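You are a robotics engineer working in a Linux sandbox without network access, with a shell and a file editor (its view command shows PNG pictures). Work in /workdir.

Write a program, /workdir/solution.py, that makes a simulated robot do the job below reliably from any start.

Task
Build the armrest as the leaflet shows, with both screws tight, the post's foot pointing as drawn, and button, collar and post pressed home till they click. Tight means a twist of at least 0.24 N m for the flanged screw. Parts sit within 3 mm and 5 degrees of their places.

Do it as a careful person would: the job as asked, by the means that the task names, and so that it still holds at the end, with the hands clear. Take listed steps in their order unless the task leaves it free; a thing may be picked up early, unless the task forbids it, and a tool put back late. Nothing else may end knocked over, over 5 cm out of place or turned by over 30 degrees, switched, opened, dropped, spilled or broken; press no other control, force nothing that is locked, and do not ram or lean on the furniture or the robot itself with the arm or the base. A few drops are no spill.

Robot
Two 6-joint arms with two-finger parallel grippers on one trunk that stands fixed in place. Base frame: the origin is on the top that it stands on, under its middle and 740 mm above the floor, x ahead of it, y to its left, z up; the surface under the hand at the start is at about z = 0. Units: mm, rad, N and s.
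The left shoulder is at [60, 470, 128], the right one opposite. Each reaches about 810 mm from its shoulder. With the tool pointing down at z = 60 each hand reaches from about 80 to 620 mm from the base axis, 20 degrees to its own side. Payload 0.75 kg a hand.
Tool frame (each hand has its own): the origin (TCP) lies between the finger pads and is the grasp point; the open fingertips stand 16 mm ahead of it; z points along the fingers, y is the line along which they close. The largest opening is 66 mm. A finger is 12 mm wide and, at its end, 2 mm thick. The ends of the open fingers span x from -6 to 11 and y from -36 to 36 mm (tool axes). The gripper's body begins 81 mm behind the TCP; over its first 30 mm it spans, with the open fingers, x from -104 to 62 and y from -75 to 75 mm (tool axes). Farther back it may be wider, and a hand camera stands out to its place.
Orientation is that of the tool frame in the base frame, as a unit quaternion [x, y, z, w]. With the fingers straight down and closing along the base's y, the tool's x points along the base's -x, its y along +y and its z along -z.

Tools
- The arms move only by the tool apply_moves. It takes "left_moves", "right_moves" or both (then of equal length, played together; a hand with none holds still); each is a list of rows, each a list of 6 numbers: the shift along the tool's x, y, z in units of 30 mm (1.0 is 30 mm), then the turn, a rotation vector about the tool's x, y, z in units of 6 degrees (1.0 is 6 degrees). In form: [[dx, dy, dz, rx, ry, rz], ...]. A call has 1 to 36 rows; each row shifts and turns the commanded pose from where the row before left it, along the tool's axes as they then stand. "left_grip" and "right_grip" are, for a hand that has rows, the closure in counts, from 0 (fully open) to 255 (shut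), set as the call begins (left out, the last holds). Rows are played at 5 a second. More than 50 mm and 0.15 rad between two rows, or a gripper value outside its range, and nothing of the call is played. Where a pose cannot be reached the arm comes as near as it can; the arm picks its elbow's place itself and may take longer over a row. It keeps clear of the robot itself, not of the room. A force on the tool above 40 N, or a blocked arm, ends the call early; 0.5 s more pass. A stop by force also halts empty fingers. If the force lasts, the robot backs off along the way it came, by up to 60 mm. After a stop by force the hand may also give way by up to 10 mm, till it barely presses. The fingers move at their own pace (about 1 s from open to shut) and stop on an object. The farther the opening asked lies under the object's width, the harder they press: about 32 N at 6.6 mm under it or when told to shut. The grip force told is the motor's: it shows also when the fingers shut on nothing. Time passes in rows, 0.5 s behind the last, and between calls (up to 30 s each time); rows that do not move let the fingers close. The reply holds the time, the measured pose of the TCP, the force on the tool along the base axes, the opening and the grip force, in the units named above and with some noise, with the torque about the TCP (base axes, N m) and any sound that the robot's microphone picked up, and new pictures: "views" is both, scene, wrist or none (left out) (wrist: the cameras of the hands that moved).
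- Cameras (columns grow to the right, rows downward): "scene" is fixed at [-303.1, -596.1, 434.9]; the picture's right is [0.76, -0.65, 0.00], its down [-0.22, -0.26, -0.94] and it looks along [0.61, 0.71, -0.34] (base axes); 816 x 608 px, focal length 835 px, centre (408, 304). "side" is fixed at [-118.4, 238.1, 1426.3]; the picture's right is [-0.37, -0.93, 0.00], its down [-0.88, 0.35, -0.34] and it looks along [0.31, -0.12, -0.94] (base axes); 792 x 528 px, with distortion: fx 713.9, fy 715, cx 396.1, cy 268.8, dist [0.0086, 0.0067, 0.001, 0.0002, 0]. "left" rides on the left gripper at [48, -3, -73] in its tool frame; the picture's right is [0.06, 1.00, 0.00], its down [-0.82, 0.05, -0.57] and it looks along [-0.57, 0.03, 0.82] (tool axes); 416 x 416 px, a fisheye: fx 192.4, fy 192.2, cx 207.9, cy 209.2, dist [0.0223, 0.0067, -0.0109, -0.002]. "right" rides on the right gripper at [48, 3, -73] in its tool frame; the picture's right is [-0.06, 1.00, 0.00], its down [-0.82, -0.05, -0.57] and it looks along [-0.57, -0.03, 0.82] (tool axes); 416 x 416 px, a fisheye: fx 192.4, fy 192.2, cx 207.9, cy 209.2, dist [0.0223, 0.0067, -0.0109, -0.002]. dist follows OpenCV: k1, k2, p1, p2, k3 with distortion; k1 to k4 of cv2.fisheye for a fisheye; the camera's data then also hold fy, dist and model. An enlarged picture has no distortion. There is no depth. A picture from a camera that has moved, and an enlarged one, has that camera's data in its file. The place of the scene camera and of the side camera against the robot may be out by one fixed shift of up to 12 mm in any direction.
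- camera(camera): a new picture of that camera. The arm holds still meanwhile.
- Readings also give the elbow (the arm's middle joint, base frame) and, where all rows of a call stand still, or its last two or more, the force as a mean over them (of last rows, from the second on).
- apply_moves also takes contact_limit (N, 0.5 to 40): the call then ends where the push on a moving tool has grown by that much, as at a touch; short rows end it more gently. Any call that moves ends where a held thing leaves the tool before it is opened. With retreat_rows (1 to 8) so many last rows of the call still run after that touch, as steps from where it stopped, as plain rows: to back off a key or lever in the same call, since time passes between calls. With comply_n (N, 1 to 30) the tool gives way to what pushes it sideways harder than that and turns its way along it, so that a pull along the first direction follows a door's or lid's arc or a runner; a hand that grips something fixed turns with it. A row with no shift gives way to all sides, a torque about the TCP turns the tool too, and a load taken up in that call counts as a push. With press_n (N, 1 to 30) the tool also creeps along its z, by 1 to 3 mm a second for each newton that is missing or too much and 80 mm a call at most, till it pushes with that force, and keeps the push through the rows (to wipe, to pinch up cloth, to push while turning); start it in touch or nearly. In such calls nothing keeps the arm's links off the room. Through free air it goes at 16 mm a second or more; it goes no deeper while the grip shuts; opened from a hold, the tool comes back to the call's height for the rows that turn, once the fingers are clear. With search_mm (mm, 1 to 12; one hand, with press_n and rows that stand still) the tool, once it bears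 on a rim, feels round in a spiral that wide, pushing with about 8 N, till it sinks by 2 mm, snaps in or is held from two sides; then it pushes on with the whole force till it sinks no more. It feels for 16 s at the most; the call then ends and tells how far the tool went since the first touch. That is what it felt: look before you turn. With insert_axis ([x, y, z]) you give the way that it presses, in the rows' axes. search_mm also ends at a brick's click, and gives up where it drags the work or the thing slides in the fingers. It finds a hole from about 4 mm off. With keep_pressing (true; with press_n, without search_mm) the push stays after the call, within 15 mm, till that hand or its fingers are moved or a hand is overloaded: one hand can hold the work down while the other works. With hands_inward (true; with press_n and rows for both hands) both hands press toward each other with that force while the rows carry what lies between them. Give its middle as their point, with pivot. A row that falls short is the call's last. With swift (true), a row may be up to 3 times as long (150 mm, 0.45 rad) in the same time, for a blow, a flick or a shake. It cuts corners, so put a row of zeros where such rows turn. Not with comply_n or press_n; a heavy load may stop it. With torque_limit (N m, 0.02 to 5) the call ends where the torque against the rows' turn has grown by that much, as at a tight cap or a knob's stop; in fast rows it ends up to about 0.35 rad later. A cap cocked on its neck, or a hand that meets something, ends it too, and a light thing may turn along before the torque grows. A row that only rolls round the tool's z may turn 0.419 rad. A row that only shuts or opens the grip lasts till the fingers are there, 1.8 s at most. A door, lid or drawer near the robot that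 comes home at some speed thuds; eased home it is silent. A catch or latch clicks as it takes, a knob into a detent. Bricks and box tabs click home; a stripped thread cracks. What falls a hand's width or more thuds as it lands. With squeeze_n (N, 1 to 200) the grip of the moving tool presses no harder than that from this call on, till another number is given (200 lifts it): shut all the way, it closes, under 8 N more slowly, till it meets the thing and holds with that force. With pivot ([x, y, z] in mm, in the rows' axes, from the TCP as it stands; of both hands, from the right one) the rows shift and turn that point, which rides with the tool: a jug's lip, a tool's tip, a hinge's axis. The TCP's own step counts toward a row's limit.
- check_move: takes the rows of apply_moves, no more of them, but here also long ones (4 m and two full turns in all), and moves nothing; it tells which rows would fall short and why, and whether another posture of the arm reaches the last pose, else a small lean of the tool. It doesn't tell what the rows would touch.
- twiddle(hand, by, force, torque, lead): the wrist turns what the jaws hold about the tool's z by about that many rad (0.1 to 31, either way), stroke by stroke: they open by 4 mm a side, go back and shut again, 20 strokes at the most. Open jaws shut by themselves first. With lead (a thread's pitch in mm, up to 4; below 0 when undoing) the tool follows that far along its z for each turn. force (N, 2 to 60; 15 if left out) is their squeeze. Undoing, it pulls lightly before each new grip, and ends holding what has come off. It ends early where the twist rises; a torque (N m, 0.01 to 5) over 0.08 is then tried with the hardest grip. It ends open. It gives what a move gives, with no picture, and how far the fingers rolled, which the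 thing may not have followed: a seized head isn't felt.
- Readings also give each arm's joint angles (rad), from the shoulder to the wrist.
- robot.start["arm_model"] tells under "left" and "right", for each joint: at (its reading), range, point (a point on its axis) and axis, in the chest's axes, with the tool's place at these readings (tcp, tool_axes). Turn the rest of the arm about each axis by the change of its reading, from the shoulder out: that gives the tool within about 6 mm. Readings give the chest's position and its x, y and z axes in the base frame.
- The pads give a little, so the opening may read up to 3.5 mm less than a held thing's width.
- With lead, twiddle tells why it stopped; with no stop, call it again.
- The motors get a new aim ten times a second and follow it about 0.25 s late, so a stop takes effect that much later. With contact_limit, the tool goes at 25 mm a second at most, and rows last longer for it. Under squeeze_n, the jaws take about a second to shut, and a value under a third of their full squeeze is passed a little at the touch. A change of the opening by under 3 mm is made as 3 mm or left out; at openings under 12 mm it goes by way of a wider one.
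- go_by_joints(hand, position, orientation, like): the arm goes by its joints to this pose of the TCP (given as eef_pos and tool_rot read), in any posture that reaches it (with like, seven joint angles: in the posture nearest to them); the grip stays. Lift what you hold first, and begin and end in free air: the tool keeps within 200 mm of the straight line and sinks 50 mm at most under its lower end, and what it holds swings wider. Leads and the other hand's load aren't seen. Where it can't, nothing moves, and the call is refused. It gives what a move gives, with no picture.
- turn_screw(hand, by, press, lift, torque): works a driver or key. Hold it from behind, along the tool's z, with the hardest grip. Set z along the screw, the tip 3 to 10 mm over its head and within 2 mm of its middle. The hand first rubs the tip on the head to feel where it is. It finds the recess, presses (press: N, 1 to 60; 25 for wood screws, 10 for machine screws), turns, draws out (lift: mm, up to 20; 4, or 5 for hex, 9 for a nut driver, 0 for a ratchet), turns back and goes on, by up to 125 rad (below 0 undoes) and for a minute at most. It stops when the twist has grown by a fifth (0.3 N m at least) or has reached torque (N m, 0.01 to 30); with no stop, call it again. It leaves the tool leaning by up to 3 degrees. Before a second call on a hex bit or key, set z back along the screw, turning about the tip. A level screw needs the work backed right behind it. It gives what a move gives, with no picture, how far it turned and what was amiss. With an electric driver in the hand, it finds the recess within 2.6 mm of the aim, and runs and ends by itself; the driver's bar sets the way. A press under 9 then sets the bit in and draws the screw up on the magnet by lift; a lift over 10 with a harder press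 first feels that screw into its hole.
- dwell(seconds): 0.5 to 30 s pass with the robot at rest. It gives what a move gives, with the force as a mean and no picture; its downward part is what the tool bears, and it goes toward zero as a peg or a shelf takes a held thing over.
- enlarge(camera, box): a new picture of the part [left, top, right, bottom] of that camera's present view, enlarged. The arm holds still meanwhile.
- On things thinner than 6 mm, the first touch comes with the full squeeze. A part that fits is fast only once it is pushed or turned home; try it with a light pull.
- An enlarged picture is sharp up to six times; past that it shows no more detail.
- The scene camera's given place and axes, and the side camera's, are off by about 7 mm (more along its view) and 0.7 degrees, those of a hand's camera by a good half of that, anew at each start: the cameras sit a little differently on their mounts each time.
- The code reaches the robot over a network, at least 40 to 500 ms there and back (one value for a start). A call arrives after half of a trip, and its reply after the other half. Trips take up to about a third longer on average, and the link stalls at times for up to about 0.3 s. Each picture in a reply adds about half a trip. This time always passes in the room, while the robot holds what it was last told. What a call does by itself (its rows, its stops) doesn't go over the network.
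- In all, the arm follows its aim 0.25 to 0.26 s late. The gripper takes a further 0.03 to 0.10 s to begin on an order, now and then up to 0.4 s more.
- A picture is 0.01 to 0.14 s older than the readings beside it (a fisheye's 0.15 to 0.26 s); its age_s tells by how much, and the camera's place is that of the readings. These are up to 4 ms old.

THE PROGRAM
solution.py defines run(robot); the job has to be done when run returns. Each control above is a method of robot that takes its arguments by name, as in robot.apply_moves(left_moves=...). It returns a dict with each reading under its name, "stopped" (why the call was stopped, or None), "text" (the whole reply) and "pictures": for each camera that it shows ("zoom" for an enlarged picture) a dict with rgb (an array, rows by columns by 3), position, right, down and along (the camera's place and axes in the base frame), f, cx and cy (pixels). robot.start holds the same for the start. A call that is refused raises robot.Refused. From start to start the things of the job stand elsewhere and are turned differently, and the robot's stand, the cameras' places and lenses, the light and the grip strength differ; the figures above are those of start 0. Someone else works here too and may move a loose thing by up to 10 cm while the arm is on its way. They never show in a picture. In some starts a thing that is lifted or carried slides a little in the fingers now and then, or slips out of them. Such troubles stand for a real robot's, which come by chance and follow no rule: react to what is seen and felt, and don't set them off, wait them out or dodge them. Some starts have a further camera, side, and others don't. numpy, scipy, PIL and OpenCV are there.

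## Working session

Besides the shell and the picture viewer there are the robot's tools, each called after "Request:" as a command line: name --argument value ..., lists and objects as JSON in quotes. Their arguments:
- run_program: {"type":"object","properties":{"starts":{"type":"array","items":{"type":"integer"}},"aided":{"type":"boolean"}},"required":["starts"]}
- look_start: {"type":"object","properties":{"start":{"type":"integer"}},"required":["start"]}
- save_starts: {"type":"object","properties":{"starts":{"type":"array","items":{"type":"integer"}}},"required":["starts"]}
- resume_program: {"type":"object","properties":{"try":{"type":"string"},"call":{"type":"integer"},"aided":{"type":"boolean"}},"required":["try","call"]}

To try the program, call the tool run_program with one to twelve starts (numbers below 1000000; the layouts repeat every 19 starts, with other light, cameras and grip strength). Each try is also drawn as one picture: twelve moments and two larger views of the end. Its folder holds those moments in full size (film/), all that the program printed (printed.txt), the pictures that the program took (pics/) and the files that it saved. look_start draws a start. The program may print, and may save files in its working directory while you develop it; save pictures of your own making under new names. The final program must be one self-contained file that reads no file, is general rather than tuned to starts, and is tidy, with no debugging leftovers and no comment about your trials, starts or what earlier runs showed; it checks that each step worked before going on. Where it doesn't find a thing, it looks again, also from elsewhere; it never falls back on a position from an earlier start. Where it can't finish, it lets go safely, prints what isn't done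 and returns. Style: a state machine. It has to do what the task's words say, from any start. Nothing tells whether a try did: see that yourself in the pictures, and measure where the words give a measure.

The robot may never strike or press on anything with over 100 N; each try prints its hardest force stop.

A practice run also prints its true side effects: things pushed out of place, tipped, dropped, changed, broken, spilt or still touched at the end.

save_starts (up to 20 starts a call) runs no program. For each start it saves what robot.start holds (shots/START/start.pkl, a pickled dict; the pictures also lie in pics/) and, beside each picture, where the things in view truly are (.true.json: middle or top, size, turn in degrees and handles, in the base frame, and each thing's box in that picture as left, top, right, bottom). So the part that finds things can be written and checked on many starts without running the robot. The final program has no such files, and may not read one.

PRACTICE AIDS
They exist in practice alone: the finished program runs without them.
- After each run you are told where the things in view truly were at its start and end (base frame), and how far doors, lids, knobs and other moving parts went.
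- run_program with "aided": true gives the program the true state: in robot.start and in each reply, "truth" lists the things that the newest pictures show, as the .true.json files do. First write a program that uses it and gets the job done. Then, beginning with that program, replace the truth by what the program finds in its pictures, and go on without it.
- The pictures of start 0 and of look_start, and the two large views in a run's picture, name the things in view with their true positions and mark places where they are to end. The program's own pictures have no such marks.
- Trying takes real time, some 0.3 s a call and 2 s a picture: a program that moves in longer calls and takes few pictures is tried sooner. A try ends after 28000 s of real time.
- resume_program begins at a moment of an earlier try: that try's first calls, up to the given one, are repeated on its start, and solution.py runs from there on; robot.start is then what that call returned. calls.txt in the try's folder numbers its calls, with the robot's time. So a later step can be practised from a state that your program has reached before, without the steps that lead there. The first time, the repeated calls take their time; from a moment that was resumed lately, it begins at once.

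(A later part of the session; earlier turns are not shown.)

```bash
cd /workdir && wc -l dev/*.py && cat dev/m_work.py
```

```text
   100 dev/aid.py
    40 dev/ba2.py
    45 dev/basic.py
    29 dev/fake.py
    26 dev/fl.py
    88 dev/m_cell.py
   193 dev/m_find.py
   104 dev/m_geom.py
   417 dev/m_hand.py
   174 dev/m_job.py
    90 dev/m_kin.py
    77 dev/m_move.py
   159 dev/m_parts.py
   209 dev/m_plan.py
   173 dev/m_screw.py
   226 dev/m_shapes.py
   277 dev/m_skill.py
   149 dev/m_stock.py
   406 dev/m_vision.py
   233 dev/m_work.py
    31 dev/mover.py
    73 dev/param.py
    29 dev/sv.py
    23 dev/trace.py
    36 dev/util.py
  3407 total
from m_skill import *


# ---------------------------------------------------------------------------
# Fitting: setting a part into its place and pressing it home
# ---------------------------------------------------------------------------
class Seat:
    """Where a part goes, in the frame of the thing that takes it.

    Its underside meets that thing at height `mouth`, with `play` mm and `twist` degrees to spare, and
    is let go `short` of its place. `spots` (x, radius) are what to look at in lining it up.
    `landing` is the way to a flat beside a shallow mouth, on which the part can feel the mouth's height."""

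    def __init__(self, base, T, mouth, play, spots, twist=1.5, short=0.0, entry=8.0, landing=None, snaps=False):
        self.base, self.local, self.play, self.spots = base, T, play, spots
        self.twist, self.short, self.landing, self.snaps = twist, short, landing, snaps
        self.depth = mouth - T[2, 3]
        self.entry = min(self.depth - short, entry)     # how far the part is lowered to see whether it goes in

    @property
    def T(self):
        return self.base.T @ self.local

    def at(self, height):
        """The part's pose with its underside at this height over the mouth."""
        return self.T @ pose((self.depth + height) * EZ)


class Fitter(Handler):
    LOOSE, SEATED = 44.4, 38.4      # heights of a screw's tip on the thread's start and when it is home

    def __init__(self, robot):
        super().__init__(robot)
        across, holes = about(EZ, -90), ((STUD, 34), (-STUD, 34))
        self.seats = {
            self.plate: Seat(self.pad, pose(PAD_TOP * EZ, across), STUD_TOP, 0.6, holes, twist=0.4, short=5.0),
            self.sleeve: Seat(self.pad, pose((PAD_TOP + 4) * EZ, across), STUD_TOP, 0.6, holes, twist=0.4),
            **{screw: Seat(self.pad, pose((0, y, self.LOOSE)), STUD_TOP, 0.6, ((0, 20),), short=1.5, landing=-12 * EX)
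               for screw, y in zip(self.screws, (-STUD, STUD))},
            self.spring: Seat(self.sleeve, pose((BOSS, 0, 9)), BOSS_TOP, 0.7, ((0, 26),), short=4.5, entry=10),
            self.button: Seat(self.sleeve, pose((BOSS, 0, 17.3)), BOSS_TOP, 0.6, ((0, 30),), snaps=True),
            self.collar: Seat(self.sleeve, pose((0, 0, 88.5)), TOWER_TOP, 0.7, ((0, 52),), snaps=True),
            self.post: Seat(self.collar, pose((0, 0, -80)), 17, 1.0, ((0, 52),), snaps=True)}

    @contextlib.contextmanager
    def foreseen(self, thing):
        """The bench as it will be at this part's turn: earlier parts in their seats, later ones cleared away."""
        now, parts = {part: part.T for part in self.seats}, list(self.seats)
        for part in parts:
            if part is not thing:
                part.T = self.seats[part].T if parts.index(part) < parts.index(thing) else None
        try:
            yield
        finally:
            for part, T in now.items():
                part.T = T

    def keep_in_reach(self, thing):
        """Moves a part that could no longer be taken once the sleeve's tower stands beside it."""
        for _ in range(3):
            with self.foreseen(thing):
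                offers, tower = self.offers(self.leaves(thing)), Thing(SLEEVE, self.sleeve.T)
                if thing.T is None or self.best_take(thing, thing.T, offers) or self.plan_shift(thing, thing.T, offers):
                    return
            self.rearrange(thing, offers, tower)

    def leaves(self, thing):
        """For each hand and grasp, the stance in which it leaves the thing in its seat."""
        seat = self.seats[thing]
        places = thing.kind.alike(seat.at(seat.short - seat.depth))
        return {hand: Planner(self, hand, thing).stances(places, lift=seat.depth - seat.short + 28, plays=self.SNUG)
                for hand in self.hands}

    @staticmethod
    def offers(leaves):
        return {hand: {grasp: 1.5 * stance.cost for grasp, stance in found.items()} for hand, found in leaves.items()}

    def mount(self, thing):
        """Brings a part into its seat. One that is down but has not clicked is pressed on from above."""
        seat = self.seats[thing]
        if not thing.fixed:
            self.set_in(thing, seat)
        if seat.snaps and not self.clicked():
            try:
                self.press_down(thing)
            finally:
                thing.fixed = self.clicked()
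        if not thing.fixed:
            raise Trouble(f"the {thing.kind.name} did not click home")

    def set_in(self, thing, seat):
        """Fetches a part, sets it into its seat and sees that it is there."""
        leaves = self.leaves(thing)
        hand = self.fetch(thing, self.offers(leaves))
        leave = leaves[hand][hand.source.grasp]
        self.note("leave", hand, angle(leave.T[:3, 2], -EZ), leave.cost, leave.opening)
        self.travel(hand, leave.lifted)
        self.heard.clear()
        try:
            self.enter(hand, seat)
            self.slide(hand, seat)
            if seat.snaps:
                self.press(hand, hand.hold[:3, 3], 34, seat.T[2, 3] - 5)
        finally:
            thing.fixed = seat.snaps and self.clicked()
        self.release(hand, leave.opening)
        self.confirm(hand, thing, seat)

    def study(self, hand, seat, wide=False):
        """Sees the held part and its seat in the same pictures."""
        if not self.still_holds(hand):
            raise Trouble("the part slipped out of the fingers")
        above = (self.where(hand.held)[2, 3] - seat.at(0)[2, 3]) / 2
        spots = [(apply(seat.at(above + min(hand.held.kind.middle[2], 10)), (x, 0, 0)), radius + above) for x, radius in seat.spots]
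        if wide:
            self.look(hand, (seat.at(0)[:3, 3], 120), *spots)
        else:
            hand.pause()
            for spot in spots:
                hand.picture(*spot)
        self.refit(hand, seat.base)
        if not self.measure_hold(hand):
            raise Trouble(f"the {hand.held.kind.name} does not sit in the fingers as it should")
        T = self.tool_for(hand, seat.at(seat.short - seat.depth))
        if Planner(self, hand).room.clearance(placed_balls(T, hand_balls(round(hand.opening)))) < -2:
            raise Trouble(f"the {hand.held.kind.name} has shifted too far in the fingers")
        return self.tool_for(hand, seat.at(0)), hand.hold[:3, 3]

    def enter(self, hand, seat):
        """Lines the held part up and lowers it into the mouth of its seat."""
        T, point = self.study(hand, seat, wide=True)
        hand.move(hand.over(T, point, 6), 6)
        hand.settle(T, point, 2, 2, height=6, within=3, tries=3)
        T, point = self.study(hand, seat)
        mouth = seat.at(0)[2, 3]
        if seat.landing is not None:
            hand.move(hand.over(shifted(T, seat.landing), point, 5), 6)
            hand.lower(mouth - 6, point)
            self.feel_depth(hand, mouth)
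            hand.rise(mouth + 4, point)
            T, point = self.tool_for(hand, seat.at(0)), hand.hold[:3, 3]
            hand.move(hand.over(T, point, 5), 6)
        for attempt in range(7):
            aside = about(EZ, 120 * attempt) @ EX * (attempt > 2)
            hand.settle(shifted(T, aside), point, seat.play, (1.2, 1.2, seat.twist), height=5, within=2.5)
            left = hand.lower(mouth - seat.entry, point)
            self.note("lowered", hand, left, hand.force, apply(hand.T, point) - seat.at(0)[:3, 3])
            if left > seat.entry / 3 and math.dist(apply(hand.T, point)[:2], apply(T, point)[:2] + aside[:2]) < 1.35:
                hand.rub(point, 1.5)
                left = hand.lower(mouth - seat.entry, point)
                self.note("rubbed", hand, left, hand.force, apply(hand.T, point) - seat.at(0)[:3, 3])
            if left <= seat.entry / 3:
                return
            if not hand.felt:
                self.feel_depth(hand, mouth - 0.4)
            hand.rise(mouth + 3, hand.hold[:3, 3])
            T, point = self.study(hand, seat)
        raise Trouble(f"the {hand.held.kind.name} does not go in")

    def feel_depth(self, hand, height, most=4.0):
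        """A touch at a known height tells how far along the camera's line of sight the held part is."""
        place = hand.T @ hand.hold
        sight = unit(place[:3, 3] - (hand.T @ hand.mount)[:3, 3])
        self.note("felt", hand, height - place[2, 3], hand.force)
        hand.hold = inv(hand.T) @ shifted(place, sight * np.clip(height - place[2, 3], -most, most) / min(sight[2], -0.5))
        hand.felt = True

    def slide(self, hand, seat):
        """Takes the held part straight down till it is at its seat or meets resistance."""
        start = hand.T
        left = (start @ hand.hold)[2, 3] - seat.T[2, 3] - seat.short
        for travel in np.linspace(0, left, math.ceil(max(left - 1, 0) / 14) + 1)[1:]:
            if hand.force[2] < 12 and not (seat.snaps and self.clicked()):
                hand.move(shifted(start, -travel * EZ), 4, free=False)
                self.note("slid", hand, (hand.T @ hand.hold)[2, 3] - seat.T[2, 3], hand.force)

    def press(self, hand, point, most, floor):
        """Pushes a point of the tool down, harder and harder, till it clicks or the point passes the floor."""
        for force in np.minimum(np.arange(10, most + 20, 4), most):
            if not self.clicked() and apply(hand.T, point)[2] > floor:
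                hand.push(point, force)
                self.note("pushed", hand, force, apply(hand.T, point), hand.force, hand.opening)
        hand.relax()

    def press_down(self, thing):
        """Presses on a part with both fingertips."""
        stance = self.best_take(thing, thing.T, {hand: dict.fromkeys(thing.kind.pushes, 0) for hand in self.hands}, plays=(0,))
        if stance is None:
            raise Trouble(f"no hand can press on the {thing.kind.name}")
        hand, top = stance.hand, apply(stance.T, TIP)
        self.travel(hand, stance.backed, stance.opening)
        self.look(hand, (top, 45))
        self.refit(hand, thing)
        T = thing.kind.nearest(thing.T, stance.place) @ stance.grasp.tool
        hand.move(hand.over(T, TIP, 8), 6)
        hand.settle(T, TIP, 1, 2, height=6, within=3)
        hand.lower(top[2] - 9, TIP)
        self.press(hand, TIP, 33, top[2] - 10)
        hand.back_off(Stance.BACK)

    def clicked(self):
        return any(word in sound for sound in self.heard for word in ("snap", "click"))

    def dull(self, view, thing):
        """Whether a steel part fails to stand out against the dark sleeve, whose holes have much its outline."""
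        if thing.kind.gleams is None:
            return False
        red = view.smooth[..., 0]
        light = sample(np.ascontiguousarray(red), view.project(apply(thing.T, thing.kind.gleams))[None])
        self.note("gleam", None, np.percentile(light, 70) / np.percentile(red, 40))
        return np.percentile(light, 70) < 1.5 * np.percentile(red, 40)

    def confirm(self, hand, thing, seat):
        """Sees, with the fingers off it, that a part is down in its seat."""
        kind = thing.kind
        thing.T = kind.nearest(seat.T, thing.T)
        self.look(hand, (thing.middle, kind.radius + 14))
        goal, prior = thing.T, spread((1.5, 1.5, 3), (2.5, 2.5, 1.5))
        fits = [self.match(hand, thing, shifted(goal, height * EZ), prior) for height in (0, 5, 11)]
        if seat.snaps and not thing.fixed:
            fits.append(self.match(hand, thing, shifted(goal, 5 * EZ), spread(2.5, (9, 9, 2), offset=thing.middle - goal[:3, 3])))
        fit = max(fits, key=lambda fit: fit.share - 0.01 * abs(fit.p[2] - goal[2, 3]))
        self.note("confirm", hand, thing, fit)
        thing.T = fit.T
        if (fit.share < 0.5 or self.dull(hand.views[-1], thing)) and not thing.fixed:
            thing.lose()
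            raise Trouble(f"the {kind.name} is not in its place")
        if (fit.p[2] - goal[2, 3] > (8 if seat.snaps else 3) or angle(fit.T[:3, 2], goal[:3, 2]) > 8) and not thing.fixed:
            raise Trouble(f"the {kind.name} is not down in its place")
        if self.turned_round(hand, thing):
            raise Trouble(f"the {kind.name} is the wrong way round")
        thing.T, thing.fixed = goal, True
        self.refit(hand, thing)
```

```bash
cd /workdir && cat dev/m_screw.py
```

```text
from m_work import *


# ---------------------------------------------------------------------------
# The screws: run down with the fingers, tightened with the screwdriver
# ---------------------------------------------------------------------------
class Screwer(Fitter):
    NOSE = vec(0, 0, TIP[2])        # where the axis of the wrist's roll passes between the fingertips
    STROKE = 0.85                   # how far the wrist rolls to either side; the tower allows no more
    SQUEEZE = 24                    # with this grip the handle slips at about 0.5 N m, and spares the thread
    TIGHT = 0.45                    # read twice running, or well passed once, this shows that twist despite friction

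    def run_down(self, screw):
        """Turns a screw by its head, stroke by stroke, till it sinks no more."""
        side = np.sign(apply(inv(self.pad.T), screw.middle)[1])
        hand = self.hands[int(side < 0)]
        axes = self.pad.T[:3, :3] @ about(EZ, -90 * side) @ DOWN

        def grasp():
            return pose(apply(screw.T, (0, 0, 13)) + TIP[2] * EZ, axes)

        above = Planner(self, hand).joints(shifted(grasp(), 22 * EZ))
        if above is None:
            raise Trouble("the screw is out of reach")
        self.travel(hand, above, 32)
        self.look(hand, (screw.middle, 120), (screw.middle, 22))
        heights, start = [], screw.T[2, 3]
        for _ in range(6):
            self.refit(hand, screw, 2.0)
            hand.move(hand.over(grasp(), self.NOSE, 5), 6, opening=18)
            hand.settle(grasp(), self.NOSE, 0.5, (0.8, 0.8, 3), height=4, within=2)
            hand.lower(apply(grasp(), self.NOSE)[2] - 1, self.NOSE, 4)
            self.strokes(hand, heights)
            screw.T[2, 3] = max(self.SEATED, start - (heights[0] - heights[-1] if heights else 0))
            hand.pause(opening=32)
            hand.move(shifted(grasp(), 22 * EZ), 6, free=False)
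            hand.take_aim()
            hand.pause()
            hand.picture(screw.middle, 22)
            if self.bottomed(heights):
                break
        self.refit(hand, screw, 2.0)

    def bottomed(self, heights):
        """Whether the fingertips' heights on the flange show that turning gains nothing more."""
        def gain(strokes):
            return heights[-strokes - 1] - heights[-1] if len(heights) > strokes else math.inf

        return gain(10) < 0.6 or (gain(3) < 0.3 and heights[0] - heights[-1] > 5.0)

    def strokes(self, hand, heights):
        """A few strokes with the fingertips resting on the flange, lifting them for the way back."""
        first, last = hand.aim[5] - self.STROKE, hand.aim[5] + self.STROKE
        centre, roll = apply(hand.T, self.NOSE), np.eye(6)[5]
        try:
            for _ in range(9):
                up, down = hand.aim.copy(), hand.aim.copy()
                up[1] = hand.aim_for(hand.sunk(-4, TIP), -1)[1]
                down[1], down[5] = hand.aim_for(hand.sunk(10, TIP), 1)[1], first
                hand.send([hand.aim, up, up + (first - up[5]) * roll, down, down], opening=18, free=False)
                heights.append(apply(hand.chain.forward(hand.q), self.NOSE)[2])
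                if self.bottomed(heights) or np.linalg.norm((apply(hand.T, self.NOSE) - centre)[:2]) > 2.2:
                    return
                hand.send([down, down + (last - first) * roll], opening=0, free=False)
                self.note("stroke", hand, heights[-1], apply(hand.T, self.NOSE) - centre, hand.force, hand.torque[2], hand.opening)
        except Stopped:
            hand.pause(opening=18)

    def stand_driver(self, hand, tip, turn, near=None):
        """Joint angles that stand the held screwdriver on a point, turned by `turn`, and how far it then leans.

        The wrist lies on its side, so that its pitch joint does most of the turning."""
        chain, middle = hand.chain, heading(tip - hand.chain.shoulder)
        low, high = (chain.limits + np.outer((0.015, 0.1, 0, 0.1, 0.1, 0.1), (1, -1))).T
        low[2] = chain.crank + 0.2 + max(0, -hand.calibration.x[2])
        front = hand.hold[2, :3] * (1, 1, 0)

        def errors(q):
            driver = hand.calibration.forward(q) @ hand.hold
            twist = heading(turn_onto(driver[:3, 2], EZ) @ driver[:3, :3] @ front)
            return np.r_[(driver[:3, 3] - tip) / 0.1, driver[:2, 2] / 0.035, wrapped(math.radians(twist - middle - turn)) / 0.005,
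                         (q[3] - math.pi / 2) / (0.01 + 0.2 * math.tanh(1.5 * q[4] ** 2))]

        near = vec(math.radians(middle), 0.4, 1.4, math.pi / 2, turn / 45, math.pi / 2) if near is None else near
        q = optimize.least_squares(errors, np.clip(near, low + 1e-4, high - 1e-4), bounds=(low, high), ftol=1e-4, max_nfev=40).x
        driver = hand.calibration.forward(q) @ hand.hold
        return q, angle(driver[:3, 2], EZ) + 10 * np.linalg.norm(driver[:3, 3] - tip)

    def swing(self, hand, tip, turns):
        """Joint angles and leans of the screwdriver along these turns."""
        found = [(None, 0)]
        for turn in turns:
            found.append(self.stand_driver(hand, tip, turn, found[-1][0]))
        return zip(*found[1:])

    def righting(self, hand, tip, turns):
        """Joint angles of a swing that also pushes the screwdriver a little back to how it was taken."""
        grasp, plain = hand.source.grasp, np.array(next(self.swing(hand, tip, turns)))
        pinch, astray = apply(hand.hold, grasp.point), rotvec(turn_onto(hand.hold[:3, 2], grasp.tool[2, :3]))[1]
        hand.hold = pose(pinch, rot(np.clip(0.5 * astray, -0.04, 0.04) * EY)) @ pose(-pinch) @ hand.hold
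        shares = np.clip(np.arange(len(turns))[:, None] / 8 - 0.75, 0, 1)
        return plain + shares * (np.array(next(self.swing(hand, tip, turns))) - plain)

    def best_turns(self, hand, tip):
        """The turns of a clockwise swing that reaches the cross's next slot, with as little lean as can be."""
        turns, room = np.arange(85, -66, -5), Planner(self, hand).room
        leans = [lean + 99 * (room.clearance(np.r_[placed_balls(hand.calibration.forward(q), hand_balls(34)), arm_balls(hand, q)]) < 2)
                 for q, lean in zip(*self.swing(hand, tip, turns))]
        options = [(max(leans[first:first + count]) + 0.03 * abs(turns[first] - 55) + extra, first, count)
                   for count, extra in ((22, 0), (21, 4)) for first in range(len(turns) - count + 1)]
        cost, first, count = min(options)
        self.note("turns", hand, turns[first], turns[first + count - 1], cost)
        if cost > 25:
            raise Trouble("the screwdriver cannot be turned on this screw")
        return turns[first:first + count]

    def tighten(self, hand, screw):
        """Turns a screw with the held screwdriver, swing by swing, till it meets the full twist."""
        def head(height):
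            return apply(screw.T, (0, 0, 16 + height))

        def start(height):
            q, lean = self.stand_driver(hand, head(height), turns[0])
            if lean > 22:
                raise Trouble("the screwdriver has shifted too far in the fingers")
            return q

        turns = self.best_turns(hand, head(0))
        self.travel(hand, start(25))
        hand.pause(opening=0, squeeze_n=self.SQUEEZE)
        self.look(hand, (head(40), 120), (head(14), 30))
        self.sight_tip(hand, screw)
        for _ in range(32):
            hand.glide([hand.sunk(-7, hand.hold[:3, 3], start(0))], 8)
            hand.pause()
            hand.picture(head(4), 22)
            self.sight_tip(hand, screw)
            hand.settle(hand.calibration.forward(start(0)), hand.hold[:3, 3], 0.8, 2.5, height=5, within=2.5)
            hand.lower(head(-8)[2], hand.hold[:3, 3])
            self.feel_depth(hand, head(-1.5)[2], 6)
            tight, way_back = self.turn(hand, self.righting(hand, head(-1.5), turns))
            hand.relax()
            hand.rise(head(4)[2], hand.hold[:3, 3])
            hand.glide([hand.sunk(-11, hand.hold[:3, 3], q) for q in way_back], 26)
            if tight:
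                hand.glide([start(25)], 8, opening=0, squeeze_n=200)
                return
            screw.T[2, 3] = max(self.SEATED, screw.T[2, 3] - 0.25)
        raise Trouble("the screw does not get tight")

    def sight_tip(self, hand, screw):
        if not self.still_holds(hand):
            raise Trouble("the screwdriver slipped out of the fingers")
        self.refit(hand, screw)
        if not self.measure_hold(hand):
            raise Trouble("the screwdriver's tip is not to be seen")
        if angle(hand.hold[:3, 2], hand.source.grasp.tool[2, :3]) > 11:
            raise Trouble("the screwdriver has swung in the fingers")

    def turn(self, hand, path):
        """One swing with the bit pressed into the recess, or as much of it as it takes to meet the full twist.

        Tells whether that happened, and the way back."""
        point, ways, press, last = hand.hold[:3, 3], [np.zeros(6)], 10.0, 0.0
        for a, b in zip(path, path[1:]):
            ways.append(np.clip(ways[-1] + 5 * (b - a) / hand.band(b)[1], -1, 1))
        for rows in np.array_split(np.arange(len(path)), 7):
            hand.send([hand.bearing(path[k], ways[k], point, press) for k in rows], free=False)
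            self.note("turn", hand, rows[-1], apply(hand.T, point), hand.force, hand.torque, hand.opening)
            if hand.torque[2] > self.TIGHT + 0.2 * (last < self.TIGHT):
                return True, path[rows[-1]::-1]
            press, last = np.clip(press + 0.5 * (10 - hand.force[2]), 2, 18), hand.torque[2]
        return False, path[::-1]
```

```bash
cd /workdir && cat dev/m_job.py
```

```text
from m_screw import *


# ---------------------------------------------------------------------------
# The job as a state machine
# ---------------------------------------------------------------------------
class State(enum.Enum):
    SURVEY = "finding the parts"
    ARRANGE = "laying the parts within reach"
    PLATE = "laying the plate over the studs"
    SLEEVE = "setting the sleeve over the studs"
    INSERT = "setting the screws in"
    RUN_DOWN = "running the screws down"
    TIGHTEN = "tightening the screws"
    STOW = "putting the screwdriver back"
    SPRING = "setting the spring in"
    BUTTON = "pressing the button home"
    COLLAR = "pressing the collar home"
    POST = "pressing the post home"
    CLEAR = "taking the hands clear"
    DONE = "done"


class Job(Screwer):
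    TRIES = 12      # troubles in one state before the job is given up

    def __init__(self, robot):
        super().__init__(robot)
        self.state = State.SURVEY
        self.troubles = collections.Counter()
        self.tight = []

    def run(self):
        with contextlib.suppress(Overdue):
            while self.state is not State.DONE and self.troubles[self.state] < self.TRIES:
                self.step()
        if self.state is State.DONE:
            print("The armrest is built.")
            return
        self.deadline = self.clock + 300
        if self.jig is not None:
            with contextlib.suppress(Trouble, Overdue):
                self.recover()
                self.do_clear()
        states = list(State)
        print("Not done:", "; ".join(state.value for state in states[states.index(self.state):-1]))

    def step(self):
        try:
            self.attempt = None
            self.state = getattr(self, "do_" + self.state.name.lower())()
            self.note("state", None, self.state.name)
        except Trouble as trouble:
            print(f"{self.state.value}: {trouble}")
            self.troubles[self.state] += 1
            if self.attempt:
                self.attempt.hand.mishaps[self.attempt.grasp] += 1.5
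            self.recover()

    def recover(self):
        """Frees both hands and sets down what they still hold."""
        for hand in self.hands if self.jig is not None else ():
            for attempt in range(4):
                try:
                    self.free(hand, anywhere=attempt == 3)
                    break
                except Trouble as trouble:
                    print(f"freeing the {hand.side} hand: {trouble}")

    def free(self, hand, anywhere):
        hand.relax()
        if self.still_holds(hand) and hand.held.fixed:
            self.release(hand, hand.opening + 9)
        elif not hand.held and (hand.opening < 15 or hand.squeeze > 8):
            hand.pause(opening=max(15, hand.opening + 10))
        self.retreat(hand)
        if hand.held and anywhere:
            self.let_go(hand)
        elif hand.held:
            self.put_back(hand)

    # -- the states; each returns the next one ---------------------------------
    def do_survey(self):
        pictures = self.robot.start["pictures"]
        if self.troubles[self.state]:
            for hand in self.hands:
                hand.move(hand.T @ pose((10, 0, -12), about(EZ, 12)))
            pictures = {name: self.call("camera", camera=name)["pictures"][name] for name in pictures}
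        self.search(self.find_fixtures(pictures))
        return State.ARRANGE

    def do_arrange(self):
        if self.troubles[self.state] < 2:
            if self.missing():
                self.move_aside(self.post)
            self.pair_screws()
            for thing in list(self.seats)[2:]:
                self.keep_in_reach(thing)
        return State.PLATE

    def pair_screws(self):
        """The screws are alike, so each is meant for the stud on its own side."""
        right, left = self.screws
        if all(screw.T is not None and not screw.fixed for screw in self.screws) and right.middle[1] > left.middle[1]:
            right.T, left.T = left.T, right.T

    def do_plate(self):
        self.find_studs()
        self.mount(self.plate)
        return State.SLEEVE

    def do_sleeve(self):
        self.find_studs()
        self.mount(self.sleeve)
        return State.INSERT

    def do_insert(self):
        self.pair_screws()
        for screw in self.screws:
            self.mount(screw)
        return State.RUN_DOWN

    def do_run_down(self):
        for screw in self.screws:
            self.run_down(screw)
        return State.TIGHTEN

    def do_tighten(self):
        hand = self.fetch(self.driver, {self.hands[1]: dict.fromkeys(DRIVING, 0)})
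        for screw in self.screws:
            if screw not in self.tight:
                self.tighten(hand, screw)
                self.tight.append(screw)
        return State.STOW

    def do_stow(self):
        hand = self.hands[1]
        if hand.held:
            self.put_back(hand)
        self.search()
        if self.driver.T is not None and self.stowed():
            return State.SPRING
        self.troubles[State.STOW] += 1
        self.fetch(self.driver, {hand: dict.fromkeys(DRIVER.grasps, 0)})
        return State.STOW

    def stowed(self):
        return np.linalg.norm(self.driver.middle - apply(self.home, DRIVER.middle)) < 35 and angle(self.driver.T[:3, 2], self.home[:3, 2]) < 18

    def do_spring(self):
        self.mount(self.spring)
        return State.BUTTON

    def do_button(self):
        self.mount(self.button)
        return State.COLLAR

    def do_collar(self):
        self.mount(self.collar)
        self.collar.T = COLLAR.nearest(self.collar.T, self.sleeve.T)
        return State.POST

    def do_post(self):
        self.mount(self.post)
        return State.CLEAR

    def do_clear(self):
        for hand in self.hands:
            self.park(hand)
        return State.DONE


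def run(robot):
    Job(robot).run()
```

```bash
cd /workdir && cat dev/m_skill.py
```

```text
from m_stock import *


# ---------------------------------------------------------------------------
# Handling: taking a part, turning it over if need be, putting it down
# ---------------------------------------------------------------------------
class Handler(Finder):
    SNUG = (4, 2.5)         # how far each finger opens where a part is let go

    def inspect(self, hand, thing):
        """Measures a loose thing from where the hand stands; tells whether it is still there."""
        kind = thing.kind
        self.look(hand, (thing.middle, kind.radius + 16))
        sights, fits = [self.sight(hand.views[-1], thing)], []
        for start in [thing.T] if kind.flip is None else [thing.T, thing.T @ kind.flip]:
            prior = spread((8, 8, 0.7 * kind.lean), (kind.lean, kind.lean, 8), offset=start[:3, :3] @ kind.middle)
            fits.append(scored(sights, kind, self.match(hand, thing, kind.resting(start), prior)))
        fit = max(fits, key=lambda fit: fit.score)
        self.note("inspect", hand, thing, fit)
        if fit.score > (1.1 if kind.levels else 0.75):
            thing.T = fit.T
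            self.turned_round(hand, thing)
        else:
            thing.lose()
        return thing.T is not None

    def turned_round(self, hand, thing):
        """Whether a part's key shows at its other end; if so, its pose is put right."""
        key, screens, evidence = thing.kind.key, self.screens(thing), []
        poses = [thing.T, thing.T @ pose(R=about(EZ, 180))]
        for T in poses if key else ():
            view = hand.picture(apply(T, key.rows[:, :3].mean(0)), 26)
            hand.views.remove(view)
            share = fit_shape([view], key, T, spread(1, 0.2), screens, (9, 5, 3)).share
            evidence.append((share - 0.4) * len(seen_edges(view, key, T, screens)[0]))
            self.note("key", hand, share, evidence[-1])
        if key and evidence[1] > evidence[0] + 8:
            thing.T = poses[1]
        return thing.T is poses[1]

    def measure_hold(self, hand):
        """Measures how the part sits in the fingers, from the present pictures; it may have slid or swung."""
        T, thing = hand.T, hand.held
        place, pinch = T @ hand.hold, apply(T @ hand.hold, hand.source.grasp.point)
        lever = pinch - place[:3, 3]
        prior = spread((2, 0.8, 2), (2, 5, 2), T[:3, :3], lever) + hand.felt * spread((99, 99, 0.3), 99)
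        if thing.kind.ragged:
            prior += spread((99, 99, 0.2), 99, frame(pinch - (T @ hand.mount)[:3, 3], T[:3, 1]), lever)
        fit = self.match(hand, thing, place, prior)
        if fit.share < 0.6:
            prior = spread((4, 0.8, 4), (3, 9, 3), T[:3, :3], lever)
            for swing in (0, 20, -20):
                other = self.match(hand, thing, pose(pinch, about(T[:3, 1], swing)) @ pose(-pinch) @ place, prior)
                fit = other if other.share > fit.share + 0.12 and other.count > 0.8 * fit.count else fit
        self.note("hold", hand, thing, fit)
        if fit.share > 0.35:
            hand.hold = inv(T) @ fit.T
        return fit.share > 0.35

    def tool_for(self, hand, place):
        """The tool's pose that puts the held part at a place."""
        return hand.held.kind.nearest(place, hand.T @ hand.hold) @ inv(hand.hold)

    # -- taking --------------------------------------------------------------
    def fetch(self, thing, offers):
        """Takes a thing with one of the grasps that `offers` lists, with their costs, for each hand."""
        for _ in range(7):
            if thing.T is None:
                self.search()
            if thing.T is None:
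                if not self.move_aside(self.post):
                    raise Trouble(f"the {thing.kind.name} is nowhere to be seen")
                continue
            if any(self.burdens(other, thing) and self.move_aside(other, thing) for other in self.loose(but=thing)):
                continue
            take = self.best_take(thing, thing.T, offers)
            if take is None:
                self.rearrange(thing, offers)
            elif self.pick(thing, take):
                return take.hand
        raise Trouble(f"the {thing.kind.name} could not be taken")

    def loose(self, but):
        return [thing for thing in self.things if thing is not but and not thing.fixed and thing.T is not None]

    def burdens(self, other, thing):
        """Whether lifting a thing would lift the other one too."""
        room, balls = Room([(other.kind.shape, other.T)]), thing.balls()
        lifted = min(room.clearance(balls + (0, 0, height, 0)) for height in range(6, 41, 3))
        return lifted < np.clip(room.clearance(balls), 0, 3) - 2.5

    def best_take(self, thing, place, offers, **options):
        takes = [Planner(self, hand, thing).cheapest(costs, thing.kind.alike(place), **options) for hand, costs in offers.items()]
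        return min((take for take in takes if take), key=lambda take: take.cost, default=None)

    def pick(self, thing, stance):
        """Tells whether the thing is in the hand; if not, where it lies has been measured anew."""
        hand, grasp = stance.hand, stance.grasp
        self.note("pick", hand, thing.kind.name, grasp.width, angle(stance.T[:3, 2], -EZ), stance.cost, stance.opening)
        self.attempt = stance
        self.travel(hand, stance.backed, stance.opening)
        if not self.inspect(hand, thing):
            return False
        place = thing.kind.nearest(thing.T, stance.place)
        T = place @ grasp.tool
        if (max(apart(T, stance.T)) > 12 or hand.line(T) is None or hand.joints_for(shifted(T, 28 * EZ)) is None
                or min(Planner(self, hand, thing).elbow_room(T, stance.opening, place)) < -1.2):
            return False
        hand.move(T @ pose(-16 * EZ))
        hand.settle(T @ pose(-16 * EZ), TIP, 1.8, 2, within=4)
        hand.move(T, 6)
        hand.settle(T, TIP, 1.0, 1.5, within=1.0)
        if grasp.ledge:
            hand.lower(apply(T, TIP)[2] - grasp.ledge - 1.5, TIP, 4)
        self.note("at grasp", hand, gap(hand.T @ pose(TIP), T @ pose(TIP))[:3], hand.force)
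        hand.pause(opening=0, squeeze_n=200)
        hand.pause()
        self.note("closed", hand, hand.opening, hand.squeeze, grasp.width)
        if abs(hand.opening - grasp.width + 1.5) > 4:
            hand.pause(opening=stance.opening)
            hand.back_off(Stance.BACK)
            hand.mishaps[grasp] += 1
            thing.lose()
            return False
        stance.place, stance.T, hold = place, T, inv(hand.T) @ place
        if thing is self.driver and self.home is None:
            self.home = place
        hand.held, hand.hold, hand.source, hand.felt = thing, shifted(hold, -apply(hold, grasp.point)[1] * EY), stance, False
        hand.move(shifted(hand.T, 28 * EZ), 8)
        if not self.still_holds(hand):
            raise Trouble(f"the {thing.kind.name} slipped out of the fingers")
        return True

    def still_holds(self, hand):
        """Whether the fingers still have their part; if not, it counts as lost."""
        if hand.held and hand.opening < 2:
            hand.held.T = self.where(hand.held)
            hand.held.lose()
            hand.held = None
        return hand.held is not None

    # -- putting down ----------------------------------------------------------
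    def release(self, hand, opening):
        hand.held.T, hand.held = self.where(hand.held), None
        hand.pause(opening=opening)
        hand.back_off(Stance.BACK)

    def put(self, stance):
        """Sets the held thing down gently in this stance."""
        hand, thing = stance.hand, stance.hand.held
        self.travel(hand, stance.lifted)
        self.look(hand, (apply(self.where(thing), thing.kind.middle), thing.kind.radius + 14))
        self.measure_hold(hand)
        T = self.tool_for(hand, stance.place)
        fingers = placed_balls(T, hand_balls(stance.opening))
        T = shifted(T, max(0, 1 - (fingers[:, 2] - fingers[:, 3]).min()) * EZ)
        if max(apart(T, stance.T)) > 30 or hand.line(shifted(T, 8 * EZ)) is None or hand.joints_for(T) is None:
            T = stance.T
        hand.move(hand.over(T, TIP, 9), 6)
        hand.lower(apply(T, TIP)[2], TIP, 5)
        self.note("put", hand, thing.kind.name, apply(hand.T, TIP) - apply(T, TIP), hand.force)
        self.release(hand, stance.opening)
        thing.lose()

    def let_go(self, hand):
        """The last resort: lowers the held thing where the hand is till it touches, and opens."""
        thing = hand.held
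        for _ in range(30):
            if not hand.touching and apply(self.where(thing), thing.kind.points)[:, 2].min() > 1:
                hand.glide([hand.sunk(8, TIP)], 4, free=False)
        self.release(hand, hand.opening + 9)
        thing.lose()

    def free_spots(self, thing, crews, shun=None):
        """Roomy spots on the bench, the handiest first. A hand of each crew reaches them; none is near the thing to shun."""
        room = Planner(self, self.hands[0], thing).room
        grid = level_grid(np.arange(110, 560, 15), np.arange(-420, 421, 15), 0).reshape(-1, 3)
        free = room.distances(grid + 10 * EZ, slice(None)).min(0)
        worth = np.minimum(free, thing.kind.radius + 45) - 0.04 * np.linalg.norm(grid - thing.middle, axis=1)
        worth[free < 0.4 * thing.kind.radius + 22] = -np.inf
        for crew in crews:
            worth -= np.min([hand.chain.strain(grid) for hand in crew], 0)
        if shun:
            worth[Room([(shun.kind.shape, shun.T)]).distances(grid, slice(None)).min(0) < thing.kind.radius + 85] = -np.inf
        for _ in range(14):
            if np.isfinite(worth.max()):
                spot = grid[worth.argmax()]
                worth[np.linalg.norm(grid - spot, axis=1) < 55] = -np.inf
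                yield spot

    def placings(self, thing, spot):
        """The poses in which a thing can be let go on a spot, each with the pose that it then rests in."""
        kind, room = thing.kind, Planner(self, self.hands[0], thing).room
        for start in kind.rests + kind.topples:
            rest = max(kind.rests, key=lambda rest: np.sum(rest[:3, :3] * start[:3, :3]))
            for yaw in [0] if kind.round and abs(start[2, 2]) > 0.99 else range(0, 360, 30):
                spin = pose(spot, about(EZ, yaw))
                if room.clearance(Thing(kind, spin @ start).balls(), 20) > 12:
                    yield spin @ start, spin @ rest

    def plan_shift(self, thing, start, offers=None, shun=None, shifts=1):
        """Cost and stances of taking a thing from `start` to a free spot, or None.

        With `offers`, one of those grasps is to suit the thing after so many shifts."""
        planners = [Planner(self, hand, thing) for hand in self.hands]
        takes = {planner: found for planner in planners if (found := planner.stances(thing.kind.alike(start)))}
        crews = [[planner.hand for planner in takes]]
        if offers and shifts == 1:
            crews.append([hand for hand in offers if offers[hand]])
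        plans = []
        for count, spot in enumerate(self.free_spots(thing, crews, shun) if all(crews) else ()):
            for place, rest in self.placings(thing, spot):
                puts = [(planner.cheapest({grasp: take.cost for grasp, take in found.items()}, thing.kind.alike(place), plays=self.SNUG), found)
                        for planner, found in takes.items()]
                for put, found in puts:
                    if put and shifts > 1:
                        if self.plan_shift(thing, rest, offers, shun):
                            return put.cost, found[put.grasp], put
                    elif onward := put and (self.best_take(thing, rest, offers) if offers else put):
                        plans.append((put.cost + onward.cost + count / 2, found[put.grasp], put))
            if count >= 3 and (plans or shifts > 1):
                break
        return min(plans, key=lambda plan: plan[0], default=None)

    def shift(self, thing, plan):
        """Carries out such a plan. Things that lay close may have been propped, so they are looked for anew."""
        _, take, put = plan
        if self.pick(thing, take):
            near = Room([(thing.kind.shape, take.place)])
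            self.put(put)
            for other in self.loose(but=thing):
                if near.clearance(other.balls()) < 4:
                    other.lose()
            self.search()

    def move_aside(self, thing, shun=None):
        """Tells whether there was a way to take a thing elsewhere."""
        plan = None if thing.fixed or thing.T is None else self.plan_shift(thing, thing.T, shun=shun)
        if plan:
            self.shift(thing, plan)
        return plan is not None

    def hinders(self, other, thing):
        """Whether a thing could be taken somehow if the other were not there."""
        T, other.T = other.T, None
        free = self.best_take(thing, thing.T, {hand: dict.fromkeys(thing.kind.grasps, 0) for hand in self.hands})
        other.T = T
        return free is not None

    def rearrange(self, thing, offers, shun=None):
        """Lays a thing so that it can be taken as needed, or clears away the part that is in the way."""
        plan = self.plan_shift(thing, thing.T, offers, shun) or self.plan_shift(thing, thing.T, offers, shun, 2)
        if plan:
            self.shift(thing, plan)
            return
        gaps = {other: Room([(other.kind.shape, other.T)]).clearance(thing.balls(), 90) for other in self.loose(but=thing)}
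        near = (other for other in sorted(gaps, key=gaps.get) if gaps[other] < 4 or (gaps[other] < 80 and self.hinders(other, thing)))
        if not any(self.move_aside(other, thing) for other in near):
            thing.lose()
            raise Trouble(f"no hand can take the {thing.kind.name} as it lies")

    def homes(self):
        """Poses that count as the screwdriver's place, in groups, the nearest first."""
        for far in (0, 12, 25):
            yield [T for way in range(0, 360, 45 if far else 360) for T in DRIVER.alike(shifted(self.home, far * about(EZ, way) @ EX))]

    def put_back(self, hand):
        """Sets the held thing down: the screwdriver in its place, a part where it was taken or on a free spot."""
        thing, stance = hand.held, hand.source
        if thing is self.driver:
            groups = self.homes()
        elif apply(stance.place, thing.kind.points)[:, 2].min() > 30:
            groups = ([T for place, _ in self.placings(thing, spot) for T in thing.kind.alike(place)] for spot in self.free_spots(thing, [[hand]]))
        else:
            groups = ()
        puts = (Planner(self, hand, thing).cheapest({stance.grasp: 0}, places, plays=self.SNUG) for places in groups)
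        self.put(next((put for put in puts if put), stance))
```

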